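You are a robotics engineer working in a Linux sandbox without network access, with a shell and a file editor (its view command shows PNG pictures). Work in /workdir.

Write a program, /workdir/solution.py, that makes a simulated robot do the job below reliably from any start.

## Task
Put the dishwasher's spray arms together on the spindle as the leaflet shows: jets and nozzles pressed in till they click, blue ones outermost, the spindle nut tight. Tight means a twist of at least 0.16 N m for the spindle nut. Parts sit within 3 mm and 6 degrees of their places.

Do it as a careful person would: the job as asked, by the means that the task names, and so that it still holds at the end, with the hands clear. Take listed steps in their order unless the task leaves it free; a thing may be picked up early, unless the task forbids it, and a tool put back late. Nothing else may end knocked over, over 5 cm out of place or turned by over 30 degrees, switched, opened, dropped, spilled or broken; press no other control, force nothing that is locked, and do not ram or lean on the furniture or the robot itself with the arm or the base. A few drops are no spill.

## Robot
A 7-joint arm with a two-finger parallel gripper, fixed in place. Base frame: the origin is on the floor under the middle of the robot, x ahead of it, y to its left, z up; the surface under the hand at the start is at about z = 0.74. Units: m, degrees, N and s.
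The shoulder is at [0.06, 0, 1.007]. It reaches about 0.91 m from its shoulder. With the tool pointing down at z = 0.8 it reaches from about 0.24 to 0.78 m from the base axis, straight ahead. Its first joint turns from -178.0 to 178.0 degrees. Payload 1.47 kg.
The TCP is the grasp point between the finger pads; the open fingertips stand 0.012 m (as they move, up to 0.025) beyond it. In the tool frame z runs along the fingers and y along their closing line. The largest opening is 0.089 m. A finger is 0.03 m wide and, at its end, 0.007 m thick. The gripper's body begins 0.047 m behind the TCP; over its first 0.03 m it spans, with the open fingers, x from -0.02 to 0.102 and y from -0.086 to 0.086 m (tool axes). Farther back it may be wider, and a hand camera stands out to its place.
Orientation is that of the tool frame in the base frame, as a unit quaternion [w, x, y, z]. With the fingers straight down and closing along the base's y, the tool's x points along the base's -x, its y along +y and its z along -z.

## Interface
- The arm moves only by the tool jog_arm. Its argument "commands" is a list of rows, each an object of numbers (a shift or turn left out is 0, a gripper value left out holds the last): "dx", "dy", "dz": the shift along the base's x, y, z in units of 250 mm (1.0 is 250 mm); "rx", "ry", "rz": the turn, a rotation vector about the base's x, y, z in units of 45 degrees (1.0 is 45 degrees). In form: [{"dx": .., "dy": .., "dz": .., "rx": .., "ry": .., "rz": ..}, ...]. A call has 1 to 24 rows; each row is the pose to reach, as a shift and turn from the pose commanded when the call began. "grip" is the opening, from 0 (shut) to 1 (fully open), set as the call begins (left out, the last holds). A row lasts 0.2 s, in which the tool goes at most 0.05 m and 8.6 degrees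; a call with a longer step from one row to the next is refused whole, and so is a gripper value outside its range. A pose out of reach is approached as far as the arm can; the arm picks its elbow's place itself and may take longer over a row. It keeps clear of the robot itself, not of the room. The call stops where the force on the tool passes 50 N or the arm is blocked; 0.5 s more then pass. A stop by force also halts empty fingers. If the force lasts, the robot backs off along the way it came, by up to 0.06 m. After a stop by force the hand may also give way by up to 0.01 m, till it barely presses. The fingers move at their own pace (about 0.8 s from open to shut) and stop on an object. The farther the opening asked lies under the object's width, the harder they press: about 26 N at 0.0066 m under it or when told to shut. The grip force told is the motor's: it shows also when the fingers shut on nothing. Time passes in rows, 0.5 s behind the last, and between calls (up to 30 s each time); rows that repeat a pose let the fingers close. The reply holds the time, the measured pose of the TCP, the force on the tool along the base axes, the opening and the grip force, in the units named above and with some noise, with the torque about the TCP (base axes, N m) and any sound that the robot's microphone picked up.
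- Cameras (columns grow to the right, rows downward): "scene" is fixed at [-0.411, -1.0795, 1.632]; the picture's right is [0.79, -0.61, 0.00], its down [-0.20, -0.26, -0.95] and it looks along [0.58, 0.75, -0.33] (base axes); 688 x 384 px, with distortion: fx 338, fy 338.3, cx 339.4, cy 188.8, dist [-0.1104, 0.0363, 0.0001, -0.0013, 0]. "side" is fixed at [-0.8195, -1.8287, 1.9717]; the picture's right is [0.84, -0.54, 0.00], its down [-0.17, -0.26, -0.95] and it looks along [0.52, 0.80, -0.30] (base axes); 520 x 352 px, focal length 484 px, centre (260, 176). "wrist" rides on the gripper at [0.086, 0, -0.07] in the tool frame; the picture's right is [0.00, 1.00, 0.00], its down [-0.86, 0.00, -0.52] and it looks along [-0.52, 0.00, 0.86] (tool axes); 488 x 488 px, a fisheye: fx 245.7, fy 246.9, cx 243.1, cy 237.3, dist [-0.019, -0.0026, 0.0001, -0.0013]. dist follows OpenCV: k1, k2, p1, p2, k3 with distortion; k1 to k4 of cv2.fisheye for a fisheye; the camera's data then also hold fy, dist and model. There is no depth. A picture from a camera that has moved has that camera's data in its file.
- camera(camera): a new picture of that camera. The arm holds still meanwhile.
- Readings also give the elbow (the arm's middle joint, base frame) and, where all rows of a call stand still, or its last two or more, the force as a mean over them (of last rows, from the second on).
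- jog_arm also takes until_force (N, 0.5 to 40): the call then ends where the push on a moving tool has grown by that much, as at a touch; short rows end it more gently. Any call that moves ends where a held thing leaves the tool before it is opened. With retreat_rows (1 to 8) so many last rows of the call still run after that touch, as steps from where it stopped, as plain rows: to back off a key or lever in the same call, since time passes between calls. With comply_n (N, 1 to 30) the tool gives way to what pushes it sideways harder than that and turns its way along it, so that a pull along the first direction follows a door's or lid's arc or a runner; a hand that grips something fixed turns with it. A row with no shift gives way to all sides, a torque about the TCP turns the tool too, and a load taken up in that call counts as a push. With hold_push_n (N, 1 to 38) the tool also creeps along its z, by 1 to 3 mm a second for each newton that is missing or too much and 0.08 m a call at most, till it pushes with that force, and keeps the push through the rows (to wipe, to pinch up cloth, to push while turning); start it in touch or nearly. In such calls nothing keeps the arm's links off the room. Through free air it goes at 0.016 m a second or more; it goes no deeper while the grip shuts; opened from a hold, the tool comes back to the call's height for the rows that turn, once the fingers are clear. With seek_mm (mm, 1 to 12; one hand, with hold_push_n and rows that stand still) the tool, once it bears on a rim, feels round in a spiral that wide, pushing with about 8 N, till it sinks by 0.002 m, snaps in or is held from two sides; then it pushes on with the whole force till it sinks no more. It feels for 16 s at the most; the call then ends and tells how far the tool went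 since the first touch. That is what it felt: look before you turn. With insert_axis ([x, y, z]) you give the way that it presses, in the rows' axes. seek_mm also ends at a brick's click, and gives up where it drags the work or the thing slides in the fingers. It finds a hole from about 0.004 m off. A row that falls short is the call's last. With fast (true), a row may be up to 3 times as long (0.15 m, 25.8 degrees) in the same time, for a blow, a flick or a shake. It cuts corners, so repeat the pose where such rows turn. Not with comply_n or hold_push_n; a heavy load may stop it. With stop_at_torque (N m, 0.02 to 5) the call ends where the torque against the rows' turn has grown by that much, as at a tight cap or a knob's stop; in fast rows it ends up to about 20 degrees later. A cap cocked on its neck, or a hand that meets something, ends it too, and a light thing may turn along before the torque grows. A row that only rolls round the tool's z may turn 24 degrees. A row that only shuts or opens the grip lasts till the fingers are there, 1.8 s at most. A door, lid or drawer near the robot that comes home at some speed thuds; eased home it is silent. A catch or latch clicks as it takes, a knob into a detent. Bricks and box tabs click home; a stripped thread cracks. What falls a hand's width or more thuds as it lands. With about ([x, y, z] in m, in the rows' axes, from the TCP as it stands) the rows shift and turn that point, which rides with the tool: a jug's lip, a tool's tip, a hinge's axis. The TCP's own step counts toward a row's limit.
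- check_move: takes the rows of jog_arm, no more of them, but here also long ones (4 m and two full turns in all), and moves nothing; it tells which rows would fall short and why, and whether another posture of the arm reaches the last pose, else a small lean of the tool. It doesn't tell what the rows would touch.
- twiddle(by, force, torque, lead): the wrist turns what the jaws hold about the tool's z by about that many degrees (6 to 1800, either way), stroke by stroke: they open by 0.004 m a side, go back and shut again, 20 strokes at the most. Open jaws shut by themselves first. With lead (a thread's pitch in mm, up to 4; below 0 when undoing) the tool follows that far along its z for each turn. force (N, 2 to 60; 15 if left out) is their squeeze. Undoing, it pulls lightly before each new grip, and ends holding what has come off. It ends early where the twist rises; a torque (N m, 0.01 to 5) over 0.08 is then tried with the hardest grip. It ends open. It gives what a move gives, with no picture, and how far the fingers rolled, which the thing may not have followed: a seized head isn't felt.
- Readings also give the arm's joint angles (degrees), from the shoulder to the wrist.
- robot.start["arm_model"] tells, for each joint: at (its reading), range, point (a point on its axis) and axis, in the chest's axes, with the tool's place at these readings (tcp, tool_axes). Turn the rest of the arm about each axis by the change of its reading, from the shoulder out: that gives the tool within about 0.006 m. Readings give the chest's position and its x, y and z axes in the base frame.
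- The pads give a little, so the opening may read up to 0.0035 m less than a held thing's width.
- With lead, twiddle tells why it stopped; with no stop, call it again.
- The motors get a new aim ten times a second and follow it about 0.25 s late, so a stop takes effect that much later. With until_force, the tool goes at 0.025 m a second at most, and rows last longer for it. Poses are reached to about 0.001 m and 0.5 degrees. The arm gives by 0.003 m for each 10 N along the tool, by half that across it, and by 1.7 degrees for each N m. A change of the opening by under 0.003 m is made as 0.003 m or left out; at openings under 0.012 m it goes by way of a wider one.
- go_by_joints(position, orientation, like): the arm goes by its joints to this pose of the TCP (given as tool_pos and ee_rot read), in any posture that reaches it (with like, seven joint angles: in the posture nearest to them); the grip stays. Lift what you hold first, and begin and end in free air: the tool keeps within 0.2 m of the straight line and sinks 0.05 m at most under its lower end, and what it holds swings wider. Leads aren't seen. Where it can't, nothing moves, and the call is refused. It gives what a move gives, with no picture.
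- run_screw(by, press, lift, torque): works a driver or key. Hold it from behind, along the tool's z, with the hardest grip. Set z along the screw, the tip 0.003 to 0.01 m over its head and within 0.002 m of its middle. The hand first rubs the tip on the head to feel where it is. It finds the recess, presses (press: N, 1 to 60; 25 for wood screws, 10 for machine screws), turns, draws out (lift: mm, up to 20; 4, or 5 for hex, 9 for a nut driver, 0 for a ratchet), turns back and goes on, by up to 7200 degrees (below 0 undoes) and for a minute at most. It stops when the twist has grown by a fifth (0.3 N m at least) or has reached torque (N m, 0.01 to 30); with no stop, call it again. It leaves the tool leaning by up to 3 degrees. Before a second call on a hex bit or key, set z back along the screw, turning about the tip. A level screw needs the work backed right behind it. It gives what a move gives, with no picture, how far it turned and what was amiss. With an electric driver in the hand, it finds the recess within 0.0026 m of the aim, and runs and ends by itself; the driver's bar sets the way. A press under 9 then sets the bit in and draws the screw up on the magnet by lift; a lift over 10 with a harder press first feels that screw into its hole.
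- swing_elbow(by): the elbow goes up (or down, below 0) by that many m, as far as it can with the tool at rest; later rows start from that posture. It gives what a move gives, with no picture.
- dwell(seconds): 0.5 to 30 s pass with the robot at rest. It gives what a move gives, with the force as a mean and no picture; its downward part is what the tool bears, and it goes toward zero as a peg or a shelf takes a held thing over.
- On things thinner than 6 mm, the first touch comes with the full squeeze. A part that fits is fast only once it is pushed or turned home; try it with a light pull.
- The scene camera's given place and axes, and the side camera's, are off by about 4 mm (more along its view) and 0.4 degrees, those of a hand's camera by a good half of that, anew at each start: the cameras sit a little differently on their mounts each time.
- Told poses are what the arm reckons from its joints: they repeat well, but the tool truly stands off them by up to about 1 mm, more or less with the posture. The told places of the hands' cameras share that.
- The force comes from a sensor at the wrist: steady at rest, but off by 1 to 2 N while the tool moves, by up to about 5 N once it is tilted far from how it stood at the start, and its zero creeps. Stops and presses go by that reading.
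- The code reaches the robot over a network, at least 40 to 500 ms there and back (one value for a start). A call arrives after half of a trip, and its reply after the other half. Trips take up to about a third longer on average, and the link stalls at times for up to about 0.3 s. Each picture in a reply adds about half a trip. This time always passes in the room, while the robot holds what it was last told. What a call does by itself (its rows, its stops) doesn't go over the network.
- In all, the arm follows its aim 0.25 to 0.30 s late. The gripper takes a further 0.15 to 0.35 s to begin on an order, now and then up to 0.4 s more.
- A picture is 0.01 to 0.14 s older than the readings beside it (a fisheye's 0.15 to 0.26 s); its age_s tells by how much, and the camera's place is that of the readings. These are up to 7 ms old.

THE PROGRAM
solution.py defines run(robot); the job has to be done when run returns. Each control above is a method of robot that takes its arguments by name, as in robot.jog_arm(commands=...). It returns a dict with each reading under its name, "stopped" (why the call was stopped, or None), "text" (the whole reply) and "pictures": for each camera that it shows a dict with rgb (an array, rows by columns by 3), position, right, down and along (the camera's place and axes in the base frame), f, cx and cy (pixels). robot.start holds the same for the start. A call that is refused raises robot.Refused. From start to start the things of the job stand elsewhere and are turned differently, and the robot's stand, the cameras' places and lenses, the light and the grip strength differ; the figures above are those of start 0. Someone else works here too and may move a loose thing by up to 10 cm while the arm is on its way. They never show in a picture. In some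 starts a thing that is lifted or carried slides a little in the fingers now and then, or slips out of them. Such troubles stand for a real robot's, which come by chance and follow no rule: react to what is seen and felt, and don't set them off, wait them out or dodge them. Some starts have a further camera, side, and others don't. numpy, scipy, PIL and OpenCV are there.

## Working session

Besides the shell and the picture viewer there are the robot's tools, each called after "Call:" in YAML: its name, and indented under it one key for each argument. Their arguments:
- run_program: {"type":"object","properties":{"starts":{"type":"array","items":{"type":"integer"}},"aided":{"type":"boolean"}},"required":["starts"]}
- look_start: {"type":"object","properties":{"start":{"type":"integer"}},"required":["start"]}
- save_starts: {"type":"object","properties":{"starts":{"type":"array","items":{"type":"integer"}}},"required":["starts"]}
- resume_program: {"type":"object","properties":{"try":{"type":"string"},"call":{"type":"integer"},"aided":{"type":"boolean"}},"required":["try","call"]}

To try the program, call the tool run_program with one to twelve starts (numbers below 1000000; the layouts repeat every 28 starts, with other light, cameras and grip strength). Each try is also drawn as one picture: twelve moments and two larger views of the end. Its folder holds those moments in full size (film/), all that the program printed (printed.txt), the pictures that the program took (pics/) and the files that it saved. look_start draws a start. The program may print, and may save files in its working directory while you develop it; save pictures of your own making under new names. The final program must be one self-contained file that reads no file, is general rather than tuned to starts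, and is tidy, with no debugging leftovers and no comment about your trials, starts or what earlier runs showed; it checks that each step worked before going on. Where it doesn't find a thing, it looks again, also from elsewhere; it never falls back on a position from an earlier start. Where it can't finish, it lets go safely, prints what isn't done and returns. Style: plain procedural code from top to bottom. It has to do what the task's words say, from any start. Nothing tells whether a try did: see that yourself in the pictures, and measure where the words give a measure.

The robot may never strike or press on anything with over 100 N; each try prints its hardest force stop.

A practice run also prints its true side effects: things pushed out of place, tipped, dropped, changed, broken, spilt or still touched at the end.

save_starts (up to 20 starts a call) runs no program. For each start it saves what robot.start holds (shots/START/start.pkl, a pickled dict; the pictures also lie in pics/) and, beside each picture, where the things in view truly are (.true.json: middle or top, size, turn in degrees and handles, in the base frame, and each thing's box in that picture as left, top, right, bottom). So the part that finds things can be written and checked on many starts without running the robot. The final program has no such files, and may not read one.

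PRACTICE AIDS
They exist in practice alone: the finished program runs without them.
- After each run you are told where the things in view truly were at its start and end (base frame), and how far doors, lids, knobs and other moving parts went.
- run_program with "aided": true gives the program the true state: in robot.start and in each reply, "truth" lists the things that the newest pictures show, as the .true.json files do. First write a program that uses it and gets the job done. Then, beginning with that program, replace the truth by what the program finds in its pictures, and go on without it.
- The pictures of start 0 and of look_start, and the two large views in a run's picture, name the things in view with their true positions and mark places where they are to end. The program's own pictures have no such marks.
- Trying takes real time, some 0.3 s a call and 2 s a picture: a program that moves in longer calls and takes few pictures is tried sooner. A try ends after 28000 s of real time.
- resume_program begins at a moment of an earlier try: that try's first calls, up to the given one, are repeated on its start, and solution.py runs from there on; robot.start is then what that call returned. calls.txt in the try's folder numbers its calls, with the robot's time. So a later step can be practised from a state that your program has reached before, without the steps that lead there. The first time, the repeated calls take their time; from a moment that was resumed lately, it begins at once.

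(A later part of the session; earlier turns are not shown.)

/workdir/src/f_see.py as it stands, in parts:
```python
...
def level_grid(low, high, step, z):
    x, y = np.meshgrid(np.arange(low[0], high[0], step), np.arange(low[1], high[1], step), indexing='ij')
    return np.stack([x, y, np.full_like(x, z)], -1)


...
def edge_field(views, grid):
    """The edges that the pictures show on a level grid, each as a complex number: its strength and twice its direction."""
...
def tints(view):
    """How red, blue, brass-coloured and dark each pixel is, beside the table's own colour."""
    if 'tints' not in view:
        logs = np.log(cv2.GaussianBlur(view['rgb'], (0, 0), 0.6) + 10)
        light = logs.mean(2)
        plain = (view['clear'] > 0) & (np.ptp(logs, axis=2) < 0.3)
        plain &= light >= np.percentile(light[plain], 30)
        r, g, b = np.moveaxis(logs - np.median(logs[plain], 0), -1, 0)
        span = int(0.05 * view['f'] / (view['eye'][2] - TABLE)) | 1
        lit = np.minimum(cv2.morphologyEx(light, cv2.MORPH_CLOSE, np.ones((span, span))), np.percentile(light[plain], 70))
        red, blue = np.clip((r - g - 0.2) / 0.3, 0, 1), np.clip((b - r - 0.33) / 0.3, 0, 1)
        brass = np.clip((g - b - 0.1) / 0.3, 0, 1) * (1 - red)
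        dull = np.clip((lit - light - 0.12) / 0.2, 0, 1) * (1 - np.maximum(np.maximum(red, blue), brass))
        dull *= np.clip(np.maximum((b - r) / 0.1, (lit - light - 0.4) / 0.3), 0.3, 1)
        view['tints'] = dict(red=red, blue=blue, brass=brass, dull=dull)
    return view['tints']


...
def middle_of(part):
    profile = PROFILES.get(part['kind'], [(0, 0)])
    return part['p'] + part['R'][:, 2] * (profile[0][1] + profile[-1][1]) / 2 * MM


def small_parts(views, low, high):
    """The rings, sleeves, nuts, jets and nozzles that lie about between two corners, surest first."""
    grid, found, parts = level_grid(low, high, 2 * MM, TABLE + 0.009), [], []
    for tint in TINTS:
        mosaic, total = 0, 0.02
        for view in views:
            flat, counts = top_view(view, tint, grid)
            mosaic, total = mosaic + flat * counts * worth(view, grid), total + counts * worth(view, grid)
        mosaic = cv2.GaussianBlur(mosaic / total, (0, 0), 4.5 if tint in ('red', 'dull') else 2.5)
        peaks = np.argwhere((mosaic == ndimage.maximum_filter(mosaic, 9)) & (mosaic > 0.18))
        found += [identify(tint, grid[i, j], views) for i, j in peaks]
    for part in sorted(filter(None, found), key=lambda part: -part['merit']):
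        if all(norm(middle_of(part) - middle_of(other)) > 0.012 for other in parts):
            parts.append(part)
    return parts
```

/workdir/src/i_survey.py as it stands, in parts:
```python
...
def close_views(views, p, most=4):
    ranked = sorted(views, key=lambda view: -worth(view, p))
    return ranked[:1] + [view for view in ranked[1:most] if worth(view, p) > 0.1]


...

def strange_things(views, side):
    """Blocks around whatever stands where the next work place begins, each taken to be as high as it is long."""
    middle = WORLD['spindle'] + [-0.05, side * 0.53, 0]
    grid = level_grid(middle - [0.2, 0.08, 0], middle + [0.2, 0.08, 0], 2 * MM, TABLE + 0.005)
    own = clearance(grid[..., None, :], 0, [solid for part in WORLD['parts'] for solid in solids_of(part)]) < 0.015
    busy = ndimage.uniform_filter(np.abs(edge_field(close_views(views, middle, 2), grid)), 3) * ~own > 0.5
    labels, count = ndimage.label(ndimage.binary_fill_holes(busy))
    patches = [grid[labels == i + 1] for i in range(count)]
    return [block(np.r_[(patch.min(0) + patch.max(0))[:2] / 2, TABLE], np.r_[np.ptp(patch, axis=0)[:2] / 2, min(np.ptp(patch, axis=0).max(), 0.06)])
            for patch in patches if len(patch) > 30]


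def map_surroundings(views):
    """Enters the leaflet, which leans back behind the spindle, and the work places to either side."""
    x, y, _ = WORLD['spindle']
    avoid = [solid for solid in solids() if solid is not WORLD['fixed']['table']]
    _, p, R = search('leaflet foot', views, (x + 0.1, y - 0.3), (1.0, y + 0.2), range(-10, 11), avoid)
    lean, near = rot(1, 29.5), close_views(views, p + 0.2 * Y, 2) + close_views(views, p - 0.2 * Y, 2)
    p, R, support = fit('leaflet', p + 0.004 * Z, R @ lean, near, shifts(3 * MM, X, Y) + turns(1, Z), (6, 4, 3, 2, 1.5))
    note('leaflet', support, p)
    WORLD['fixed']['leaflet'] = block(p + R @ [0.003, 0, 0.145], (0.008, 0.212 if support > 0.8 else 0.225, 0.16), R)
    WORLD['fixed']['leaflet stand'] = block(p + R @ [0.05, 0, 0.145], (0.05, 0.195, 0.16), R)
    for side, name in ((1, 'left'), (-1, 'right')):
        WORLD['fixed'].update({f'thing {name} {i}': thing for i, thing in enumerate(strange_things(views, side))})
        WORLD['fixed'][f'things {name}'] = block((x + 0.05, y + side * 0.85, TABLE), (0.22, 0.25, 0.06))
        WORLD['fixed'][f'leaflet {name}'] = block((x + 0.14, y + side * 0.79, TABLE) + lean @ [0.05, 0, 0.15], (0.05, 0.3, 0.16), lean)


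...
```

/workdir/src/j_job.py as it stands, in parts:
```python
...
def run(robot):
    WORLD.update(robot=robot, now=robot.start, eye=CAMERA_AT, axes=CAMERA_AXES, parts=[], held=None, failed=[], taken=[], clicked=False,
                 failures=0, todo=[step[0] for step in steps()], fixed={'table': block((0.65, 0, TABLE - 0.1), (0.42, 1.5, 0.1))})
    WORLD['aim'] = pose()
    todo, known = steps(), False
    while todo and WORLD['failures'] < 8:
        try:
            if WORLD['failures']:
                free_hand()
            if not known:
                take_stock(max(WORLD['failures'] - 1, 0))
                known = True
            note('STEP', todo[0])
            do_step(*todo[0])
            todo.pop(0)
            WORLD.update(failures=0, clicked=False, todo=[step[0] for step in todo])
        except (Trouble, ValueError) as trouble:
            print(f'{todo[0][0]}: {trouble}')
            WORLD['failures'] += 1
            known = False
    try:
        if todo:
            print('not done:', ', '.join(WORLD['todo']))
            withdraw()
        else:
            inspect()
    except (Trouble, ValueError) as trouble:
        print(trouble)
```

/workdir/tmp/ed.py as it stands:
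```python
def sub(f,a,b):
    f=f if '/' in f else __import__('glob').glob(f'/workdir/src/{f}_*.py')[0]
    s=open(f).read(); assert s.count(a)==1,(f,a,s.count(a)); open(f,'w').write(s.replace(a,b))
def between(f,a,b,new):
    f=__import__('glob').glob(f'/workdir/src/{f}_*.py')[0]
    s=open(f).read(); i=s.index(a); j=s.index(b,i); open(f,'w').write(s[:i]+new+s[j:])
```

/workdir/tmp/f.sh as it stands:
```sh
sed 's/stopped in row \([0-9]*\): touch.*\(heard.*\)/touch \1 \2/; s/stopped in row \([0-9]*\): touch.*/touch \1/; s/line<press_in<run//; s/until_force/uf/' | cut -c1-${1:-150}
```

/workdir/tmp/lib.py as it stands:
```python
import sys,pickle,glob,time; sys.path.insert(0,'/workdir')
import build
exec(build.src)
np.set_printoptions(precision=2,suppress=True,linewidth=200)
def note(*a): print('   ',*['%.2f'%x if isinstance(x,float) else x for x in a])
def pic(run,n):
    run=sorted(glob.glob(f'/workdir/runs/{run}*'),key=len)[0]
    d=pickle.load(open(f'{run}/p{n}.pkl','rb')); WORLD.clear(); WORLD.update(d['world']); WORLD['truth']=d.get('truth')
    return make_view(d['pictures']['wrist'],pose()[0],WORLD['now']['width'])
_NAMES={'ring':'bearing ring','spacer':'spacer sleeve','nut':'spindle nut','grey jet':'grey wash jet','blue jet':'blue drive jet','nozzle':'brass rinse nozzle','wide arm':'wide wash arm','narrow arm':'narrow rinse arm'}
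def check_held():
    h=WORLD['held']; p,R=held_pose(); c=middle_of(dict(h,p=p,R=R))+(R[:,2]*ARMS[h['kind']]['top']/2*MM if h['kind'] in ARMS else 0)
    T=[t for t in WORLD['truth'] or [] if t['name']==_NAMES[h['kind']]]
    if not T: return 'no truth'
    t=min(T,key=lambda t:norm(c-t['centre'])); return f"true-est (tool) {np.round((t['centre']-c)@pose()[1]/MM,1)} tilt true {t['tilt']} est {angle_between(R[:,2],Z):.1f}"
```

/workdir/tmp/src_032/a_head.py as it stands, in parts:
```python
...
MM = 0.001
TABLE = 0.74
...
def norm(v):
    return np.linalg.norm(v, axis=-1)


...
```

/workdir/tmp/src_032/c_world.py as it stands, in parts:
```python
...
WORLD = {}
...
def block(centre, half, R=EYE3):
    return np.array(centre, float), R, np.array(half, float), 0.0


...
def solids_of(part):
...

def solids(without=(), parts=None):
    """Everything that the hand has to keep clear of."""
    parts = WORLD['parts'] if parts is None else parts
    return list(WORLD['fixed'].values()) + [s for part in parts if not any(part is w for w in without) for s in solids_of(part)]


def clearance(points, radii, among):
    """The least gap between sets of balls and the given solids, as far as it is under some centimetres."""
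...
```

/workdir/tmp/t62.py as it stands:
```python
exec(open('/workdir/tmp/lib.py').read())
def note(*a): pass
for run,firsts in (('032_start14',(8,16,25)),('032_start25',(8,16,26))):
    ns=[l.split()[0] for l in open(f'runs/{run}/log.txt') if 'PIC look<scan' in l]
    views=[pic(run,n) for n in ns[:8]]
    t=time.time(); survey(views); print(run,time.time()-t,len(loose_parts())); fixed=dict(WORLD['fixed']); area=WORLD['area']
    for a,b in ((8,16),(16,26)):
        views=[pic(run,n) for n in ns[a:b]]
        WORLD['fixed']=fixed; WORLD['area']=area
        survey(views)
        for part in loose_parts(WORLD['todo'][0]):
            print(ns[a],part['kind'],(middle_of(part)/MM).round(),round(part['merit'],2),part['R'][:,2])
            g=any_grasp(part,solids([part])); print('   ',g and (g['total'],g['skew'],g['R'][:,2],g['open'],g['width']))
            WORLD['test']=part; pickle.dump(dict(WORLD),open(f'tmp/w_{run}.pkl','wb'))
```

```bash
cd /workdir; python3 - <<'E'
exec(open('/workdir/tmp/ed.py').read())
between('i','def strange_things(','def map_surroundings','''def strange_things(views, side):
    """Blocks around whatever stands where the next work place begins; the longer a thing, the higher it is taken to be."""
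    middle = WORLD['spindle'] + [-0.05, side * 0.53, 0]
    grid = level_grid(middle - [0.2, 0.08, 0], middle + [0.2, 0.08, 0], 2 * MM, TABLE + 0.005)
    own = clearance(grid[..., None, :], 0, [solid for part in WORLD['parts'] for solid in solids_of(part)]) < 0.015
    busy = ndimage.uniform_filter(np.abs(edge_field(close_views(views, middle, 2), grid)), 3) * ~own > 0.5
    labels, count = ndimage.label(ndimage.binary_fill_holes(busy))
    things = []
    for patch in (grid[labels == i + 1, :2] for i in range(count)):
        if len(patch) > 30:
            half = np.maximum(np.ptp(patch, axis=0) / 2 - 0.005, 0.003)
            things.append(block(np.r_[(patch.min(0) + patch.max(0)) / 2, TABLE], np.r_[half, min(1.3 * half.max(), 0.06)]))
    return things


''')
sub('i',"""        WORLD['fixed'].update({f'thing {name} {i}': thing for i, thing in enumerate(strange_things(views, side))})
""","""        WORLD['strange'] += strange_things(views, side)
""")
sub('c',"""    return list(WORLD['fixed'].values()) + [s for part in parts if not any(part is w for w in without) for s in solids_of(part)]""",
"""    return [*WORLD['fixed'].values(), *WORLD['strange']] + [s for part in parts if not any(part is w for w in without) for s in solids_of(part)]""")
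sub('c',"""def solids(without=(), parts=None):
    \"\"\"Everything that the hand has to keep clear of.\"\"\"
    parts = WORLD['parts'] if parts is None else parts
    return [*WORLD['fixed'].values(), *WORLD['strange']] + [s for part in parts if not any(part is w for w in without) for s in solids_of(part)]""",
"""def solids(without=()):
    \"\"\"Everything that the hand has to keep clear of.\"\"\"
    parts = [part for part in WORLD['parts'] if not any(part is other for other in without)]
    return [*WORLD['fixed'].values(), *WORLD['strange'], *(solid for part in parts for solid in solids_of(part))]""")
sub('f',"brass = np.clip((g - b - 0.1) / 0.3, 0, 1) * (1 - red)","brass = np.clip((g - b - 0.1) / 0.3, 0, 1) * np.clip((r - g + 0.25) / 0.15, 0, 1) * (1 - red)")
sub('f',"""        if all(norm(middle_of(part) - middle_of(other)) > 0.012 for other in parts):
""","""        middle = middle_of(part)
        if all(norm(middle - middle_of(other)) > 0.012 for other in parts) and clearance(middle[None], 0, WORLD['strange']) > -0.002:
""")
sub('j',"parts=[], held=None,","parts=[], strange=[], held=None,")
E
grep -n "solids(.*parts=\|solids((" src/*.py; sed -i "s/WORLD\['truth'\]=d.get('truth')/WORLD['truth']=d.get('truth'); WORLD.setdefault('strange',[])/" tmp/lib.py; sed -i "s/fixed=dict(WORLD\['fixed'\]);/fixed=dict(WORLD['fixed']); st=WORLD['strange'];/; s/WORLD\['fixed'\]=fixed;/WORLD['fixed']=fixed; WORLD['strange']=st;/" tmp/t62.py;  python3 tmp/t62.py; sed -n '/^def survey/,/^def arm_pose/p' src/i_survey.py >/dev/null; cat tmp/t43.py | head -40
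```

```text
032_start14 15.31216025352478 15
207 grey jet [808. 345. 749.] 1.64 [ 0.01 -1.   -0.01]
    (np.float64(2.361381991546022), True, array([ 0.31,  0.53, -0.79]), np.float64(0.038), np.float64(0.024))
231 grey jet [807. 345. 749.] 1.61 [ 0. -1. -0.]
    (np.float64(2.14605717679545), True, array([ 0.31,  0.53, -0.79]), np.float64(0.038), np.float64(0.024))
032_start25 15.016697645187378 15
412 nozzle [616. 431. 748.] 1.62 [-1.    0.02 -0.  ]
    (np.float64(0.8050460788822964), False, array([-0.,  0., -1.]), 0.028999999999999998, 0.015)
436 nozzle [616. 431. 747.] 1.64 [-1.    0.02 -0.01]
    (np.float64(0.8055362560629268), False, array([-0.,  0., -1.]), 0.028999999999999998, 0.015)
exec(open('/workdir/tmp/lib.py').read())

for a in sys.argv[1:]:
    r,n=a.split(':'); v=pic(r,int(n)); print(a); measure_held(v)
```

```bash
cd /workdir; grep -n "STEP\|PRINT" runs/032_start21/log.txt | cut -c1-120; n=$(grep -n "STEP ('blue jet'" runs/032_start21/log.txt | head -1 | cut -d: -f1); awk -v n=$n 'NR>=n' runs/032_start21/log.txt | awk '/PRINT/{print; exit} {print}' | grep -v "by_joints\|<travel" | tmp/f.sh 160 | tail -85
```

```text
46:    STEP ('ring', None, None)
71:    STEP ('wide arm', None, None)
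136:    STEP ('grey jet', 'wide arm', array([0.05, 0.  , 0.02]))
165:    STEP ('grey jet', 'wide arm', array([-0.05,  0.  ,  0.02]))
196:    STEP ('grey jet', 'wide arm', array([0.1 , 0.  , 0.02]))
270:    STEP ('grey jet', 'wide arm', array([-0.1 ,  0.  ,  0.02]))
322:    STEP ('blue jet', 'wide arm', array([0.15, 0.  , 0.02]))
395:    PRINT blue jet: the blue jet does not click
428:    STEP ('blue jet', 'wide arm', array([0.15, 0.  , 0.02]))
462:    STEP ('blue jet', 'wide arm', array([-0.15,  0.  ,  0.02]))
463:    PRINT blue jet: no blue jet is to be seen
496:    STEP ('blue jet', 'wide arm', array([-0.15,  0.  ,  0.02]))
530:    PRINT blue jet: the blue jet does not click
567:    STEP ('blue jet', 'wide arm', array([-0.15,  0.  ,  0.02]))
597:    PRINT blue jet: the blue jet does not click
629:    STEP ('blue jet', 'wide arm', array([-0.15,  0.  ,  0.02]))
659:    PRINT blue jet: the blue jet does not click
696:    STEP ('blue jet', 'wide arm', array([-0.15,  0.  ,  0.02]))
726:    PRINT blue jet: the blue jet does not click
758:    STEP ('blue jet', 'wide arm', array([-0.15,  0.  ,  0.02]))
826:    STEP ('spacer', None, None)
871:    STEP ('narrow arm', None, None)
898:    STEP ('nozzle', 'narrow arm', array([0.06, 0.  , 0.01]))
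941:    STEP ('nozzle', 'narrow arm', array([-0.06,  0.  ,  0.01]))
987:    STEP ('nozzle', 'narrow arm', array([0.12, 0.  , 0.01]))
1052:    STEP ('nozzle', 'narrow arm', array([-0.12,  0.  ,  0.01]))
1128:    PRINT nozzle: the hand cannot turn the wide arm
1158:    STEP ('nozzle', 'narrow arm', array([-0.12,  0.  ,  0.01]))
1226:    STEP ('nut', None, None)
1234:    PRINT nut: the hand cannot turn the wide arm
1259:    STEP ('nut', None, None)
1265:    PRINT nut: the hand cannot turn the wide arm
1295:    STEP ('nut', None, None)
    STEP ('blue jet', 'wide arm', array([0.15, 0.  , 0.02]))
    TAKE blue jet [512.83 193.44 749.06] axis [-0.97  0.25 -0.01] tool [-0.  0. -1.] total 2.54 False
234 405s grip<take<fetch  [ 634.9 -261.3  852.6] e[0.3 0.7 0.6] F[-0.3, 0.2, -0.7] w32.6  
238 PIC look<take<fetch cpu 80
239 412s line<take<fetch  [497.8 195.6 801. ] e[-0.5 -0.2  0. ] F[0.0, 0.5, -0.4] w32.6  
240 415s line<take<fetch {'uf': 5} [498.3 195.3 765.8] e[-0.  -0.5 -0.2] F[0.0, 0.4, -0.2] w32.6  
241 PIC look<take<fetch cpu 80
    beside 0.63 [ 0.88 -0.49 -1.45] 0.93
242 416s line<take<fetch  [499.1 195.2 765.9] e[-0.1 -0.1 -0.1] F[0.0, 0.5, -0.3] w32.6  
243 417s grip<take<fetch  [499.1 195.2 765.9] e[-0.1 -0.1 -0.1] F[0.0, 0.6, -0.3] w17.8  
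244 418s line<take<fetch  [499.  195.  796.4] e[-0.2 -0.3  0.4] F[0.1, 0.4, -0.5] w17.8  
252 PIC look<carry<set_in cpu 83
    held blue jet [0.74 0.76 0.28 0.35 0.32 0.22 0.23 0.26 0.36 0.26 0.22 0.19 0.74 0.74 0.43 0.41 0.45 0.3  0.33 0.29] [0.09 0.06 0.09] [-0.01  0.73  0.31] at 
    true-est (tool) [ 1.4 -1.  -2.7] tilt true 2 est 0.9
    arm wide arm 0.65 [-0.57 -0.48  0.07] 90.77 [ 0.65 -0.15]
253 436s line<enter<set_in  [631.2  -7.7 837.5] e[ 0.5 -0.1  0.1] F[0.0, 0.4, -0.5] w17.8  
254 439s line<lower<enter {'uf': 8} [632.   -8.4 819.8] e[ 1.3 -0.8 18.6] F[0.2, -0.3, 2.2] w17.8 touch 10
    high 9.72
255 PIC look<tip_from<enter cpu 84
    held blue jet [0.63 0.65 0.28 0.27 0.21 0.27 0.25 0.29 0.23 0.26 0.22 0.32 0.66 0.63 0.34 0.36 0.38 0.25 0.23 0.21] [ 0.   -0.11  0.  ] [ 0.    0.23 -0.11] 
    true-est (tool) [ 1.6 -0.2 -2.3] tilt true 4 est 4.0
    arm wide arm 0.66 [-1.11 -1.56  1.33] 90.23 [-2.85 -0.61]
    tip [-0.15 -0.75 -3.43] axis [ 1.05  0.01 57.29]
256 442s line<lower<set_in {'uf': 19} [634.5  -7.9 819.2] e[ 2.5  0.5 29.4] F[-0.1, -0.2, 3.0] w17.8 touch 10
257 443s line<set_in<press_in  [634.4  -9.2 819.5] e[ 1.  -0.3  0.2] F[0.1, -0.7, 3.4] w17.8  
258 444s grip<let_go<set_in  [634.3  -9.3 819.4] e[ 0.9 -0.4  0.1] F[0.1, 0.4, -0.6] w26.3  
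259 445s line<set_in<press_in  [632.9  -8.8 847. ] e[-0.5  0.1 -2.3] F[0.1, 0.4, -0.6] w26.3  
260 446s line<set_in<press_in  [634.1  -9.6 850. ] e[ 0.7 -0.7  0.7] F[0.0, 0.3, -0.6] w26.3  
261 448s grip<push_home<press_in  [634.1  -9.6 849.9] e[ 0.7 -0.7  0.6] F[0.1, 0.3, -0.5] w0.0  
266 PIC look<push_home<press_in cpu 85
    arm wide arm 0.76 [-1.56 -0.61 -0.14] 89.26 [-0.03 -0.39]
267 458s line<push_home<press_in  [651.8  -0.5 853.3] e[-0.2  0.8  0.1] F[0.1, 0.1, -0.3] w0.0  
268 463s line<lower<push_home {'uf': 22} [655.2  -1.4 818.3] e[ 3.2 -0.1 10.1] F[-1.3, 0.5, 13.0] w0.0  
269 465s line<push_home<press_in  [655.3  -1.6 835.9] e[ 0.1 -0.2  0.3] F[-0.1, 0.4, -0.2] w0.0  
270 466s line<push_home<press_in  [655.   -1.3 861.4] e[-0.3  0.3  0.5] F[0.1, 0.2, -0.1] w0.0  
272 PIC look<push_home<press_in cpu 85
    arm wide arm 0.73 [-1.7  -0.3   0.02] 88.61 [ 0.19 -0.41]
273 468s line<push_home<press_in  [653.   -0.7 853.9] e[-0.6  0.3  0.2] F[-0.1, 0.3, -0.3] w0.0  
274 474s line<lower<push_home {'uf': 29} [656.9  -0.7 818.5] e[3.3 0.3 9.8] F[-1.1, 0.8, 12.5] w0.0  
275 476s line<push_home<press_in  [656.2  -1.1 835.3] e[-0.7 -0.4 -0.5] F[0.1, 0.2, -0.4] w0.0  
276 477s line<push_home<press_in  [656.3  -1.  860. ] e[ 0.1  0.1 -0.3] F[0.0, 0.1, -0.1] w0.0  
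278 PIC look<push_home<press_in cpu 86
    arm wide arm 0.79 [-1.82 -1.35 -0.01] 87.70 [ 0.47 -0.44]
279 479s line<push_home<press_in  [655.4  -2.1 854.3] e[-0.5  0.  -0.2] F[-0.2, 0.3, -0.4] w0.0  
280 485s line<lower<push_home {'uf': 36} [658.9  -1.9 818.5] e[3.  0.2 9. ] F[-0.6, 0.3, 12.4] w0.0  
281 487s line<push_home<press_in  [659.3  -2.4 835.8] e[ 0.4 -0.5 -0. ] F[0.1, 0.1, -0.3] w0.0  
282 488s line<push_home<press_in  [659.2  -2.3 861.4] e[-0.1  0.1  0.6] F[0.3, 0.4, -0.1] w0.0  
286 496s grip<look_at_arms<push_home  [ 556.8 -154.1  971.2] e[-0.   0.2  0.5] F[0.1, 0.1, -0.3] w88.8  
287 PIC look<look_at_arms<push_home cpu 86
    arm wide arm 0.69 [-0.98 -0.02  1.22] 87.25 [-0.28 -0.26]
    proud blue jet 0.34 [0.47 0.01 7.9 ]
    PRINT blue jet: the blue jet does not click
```

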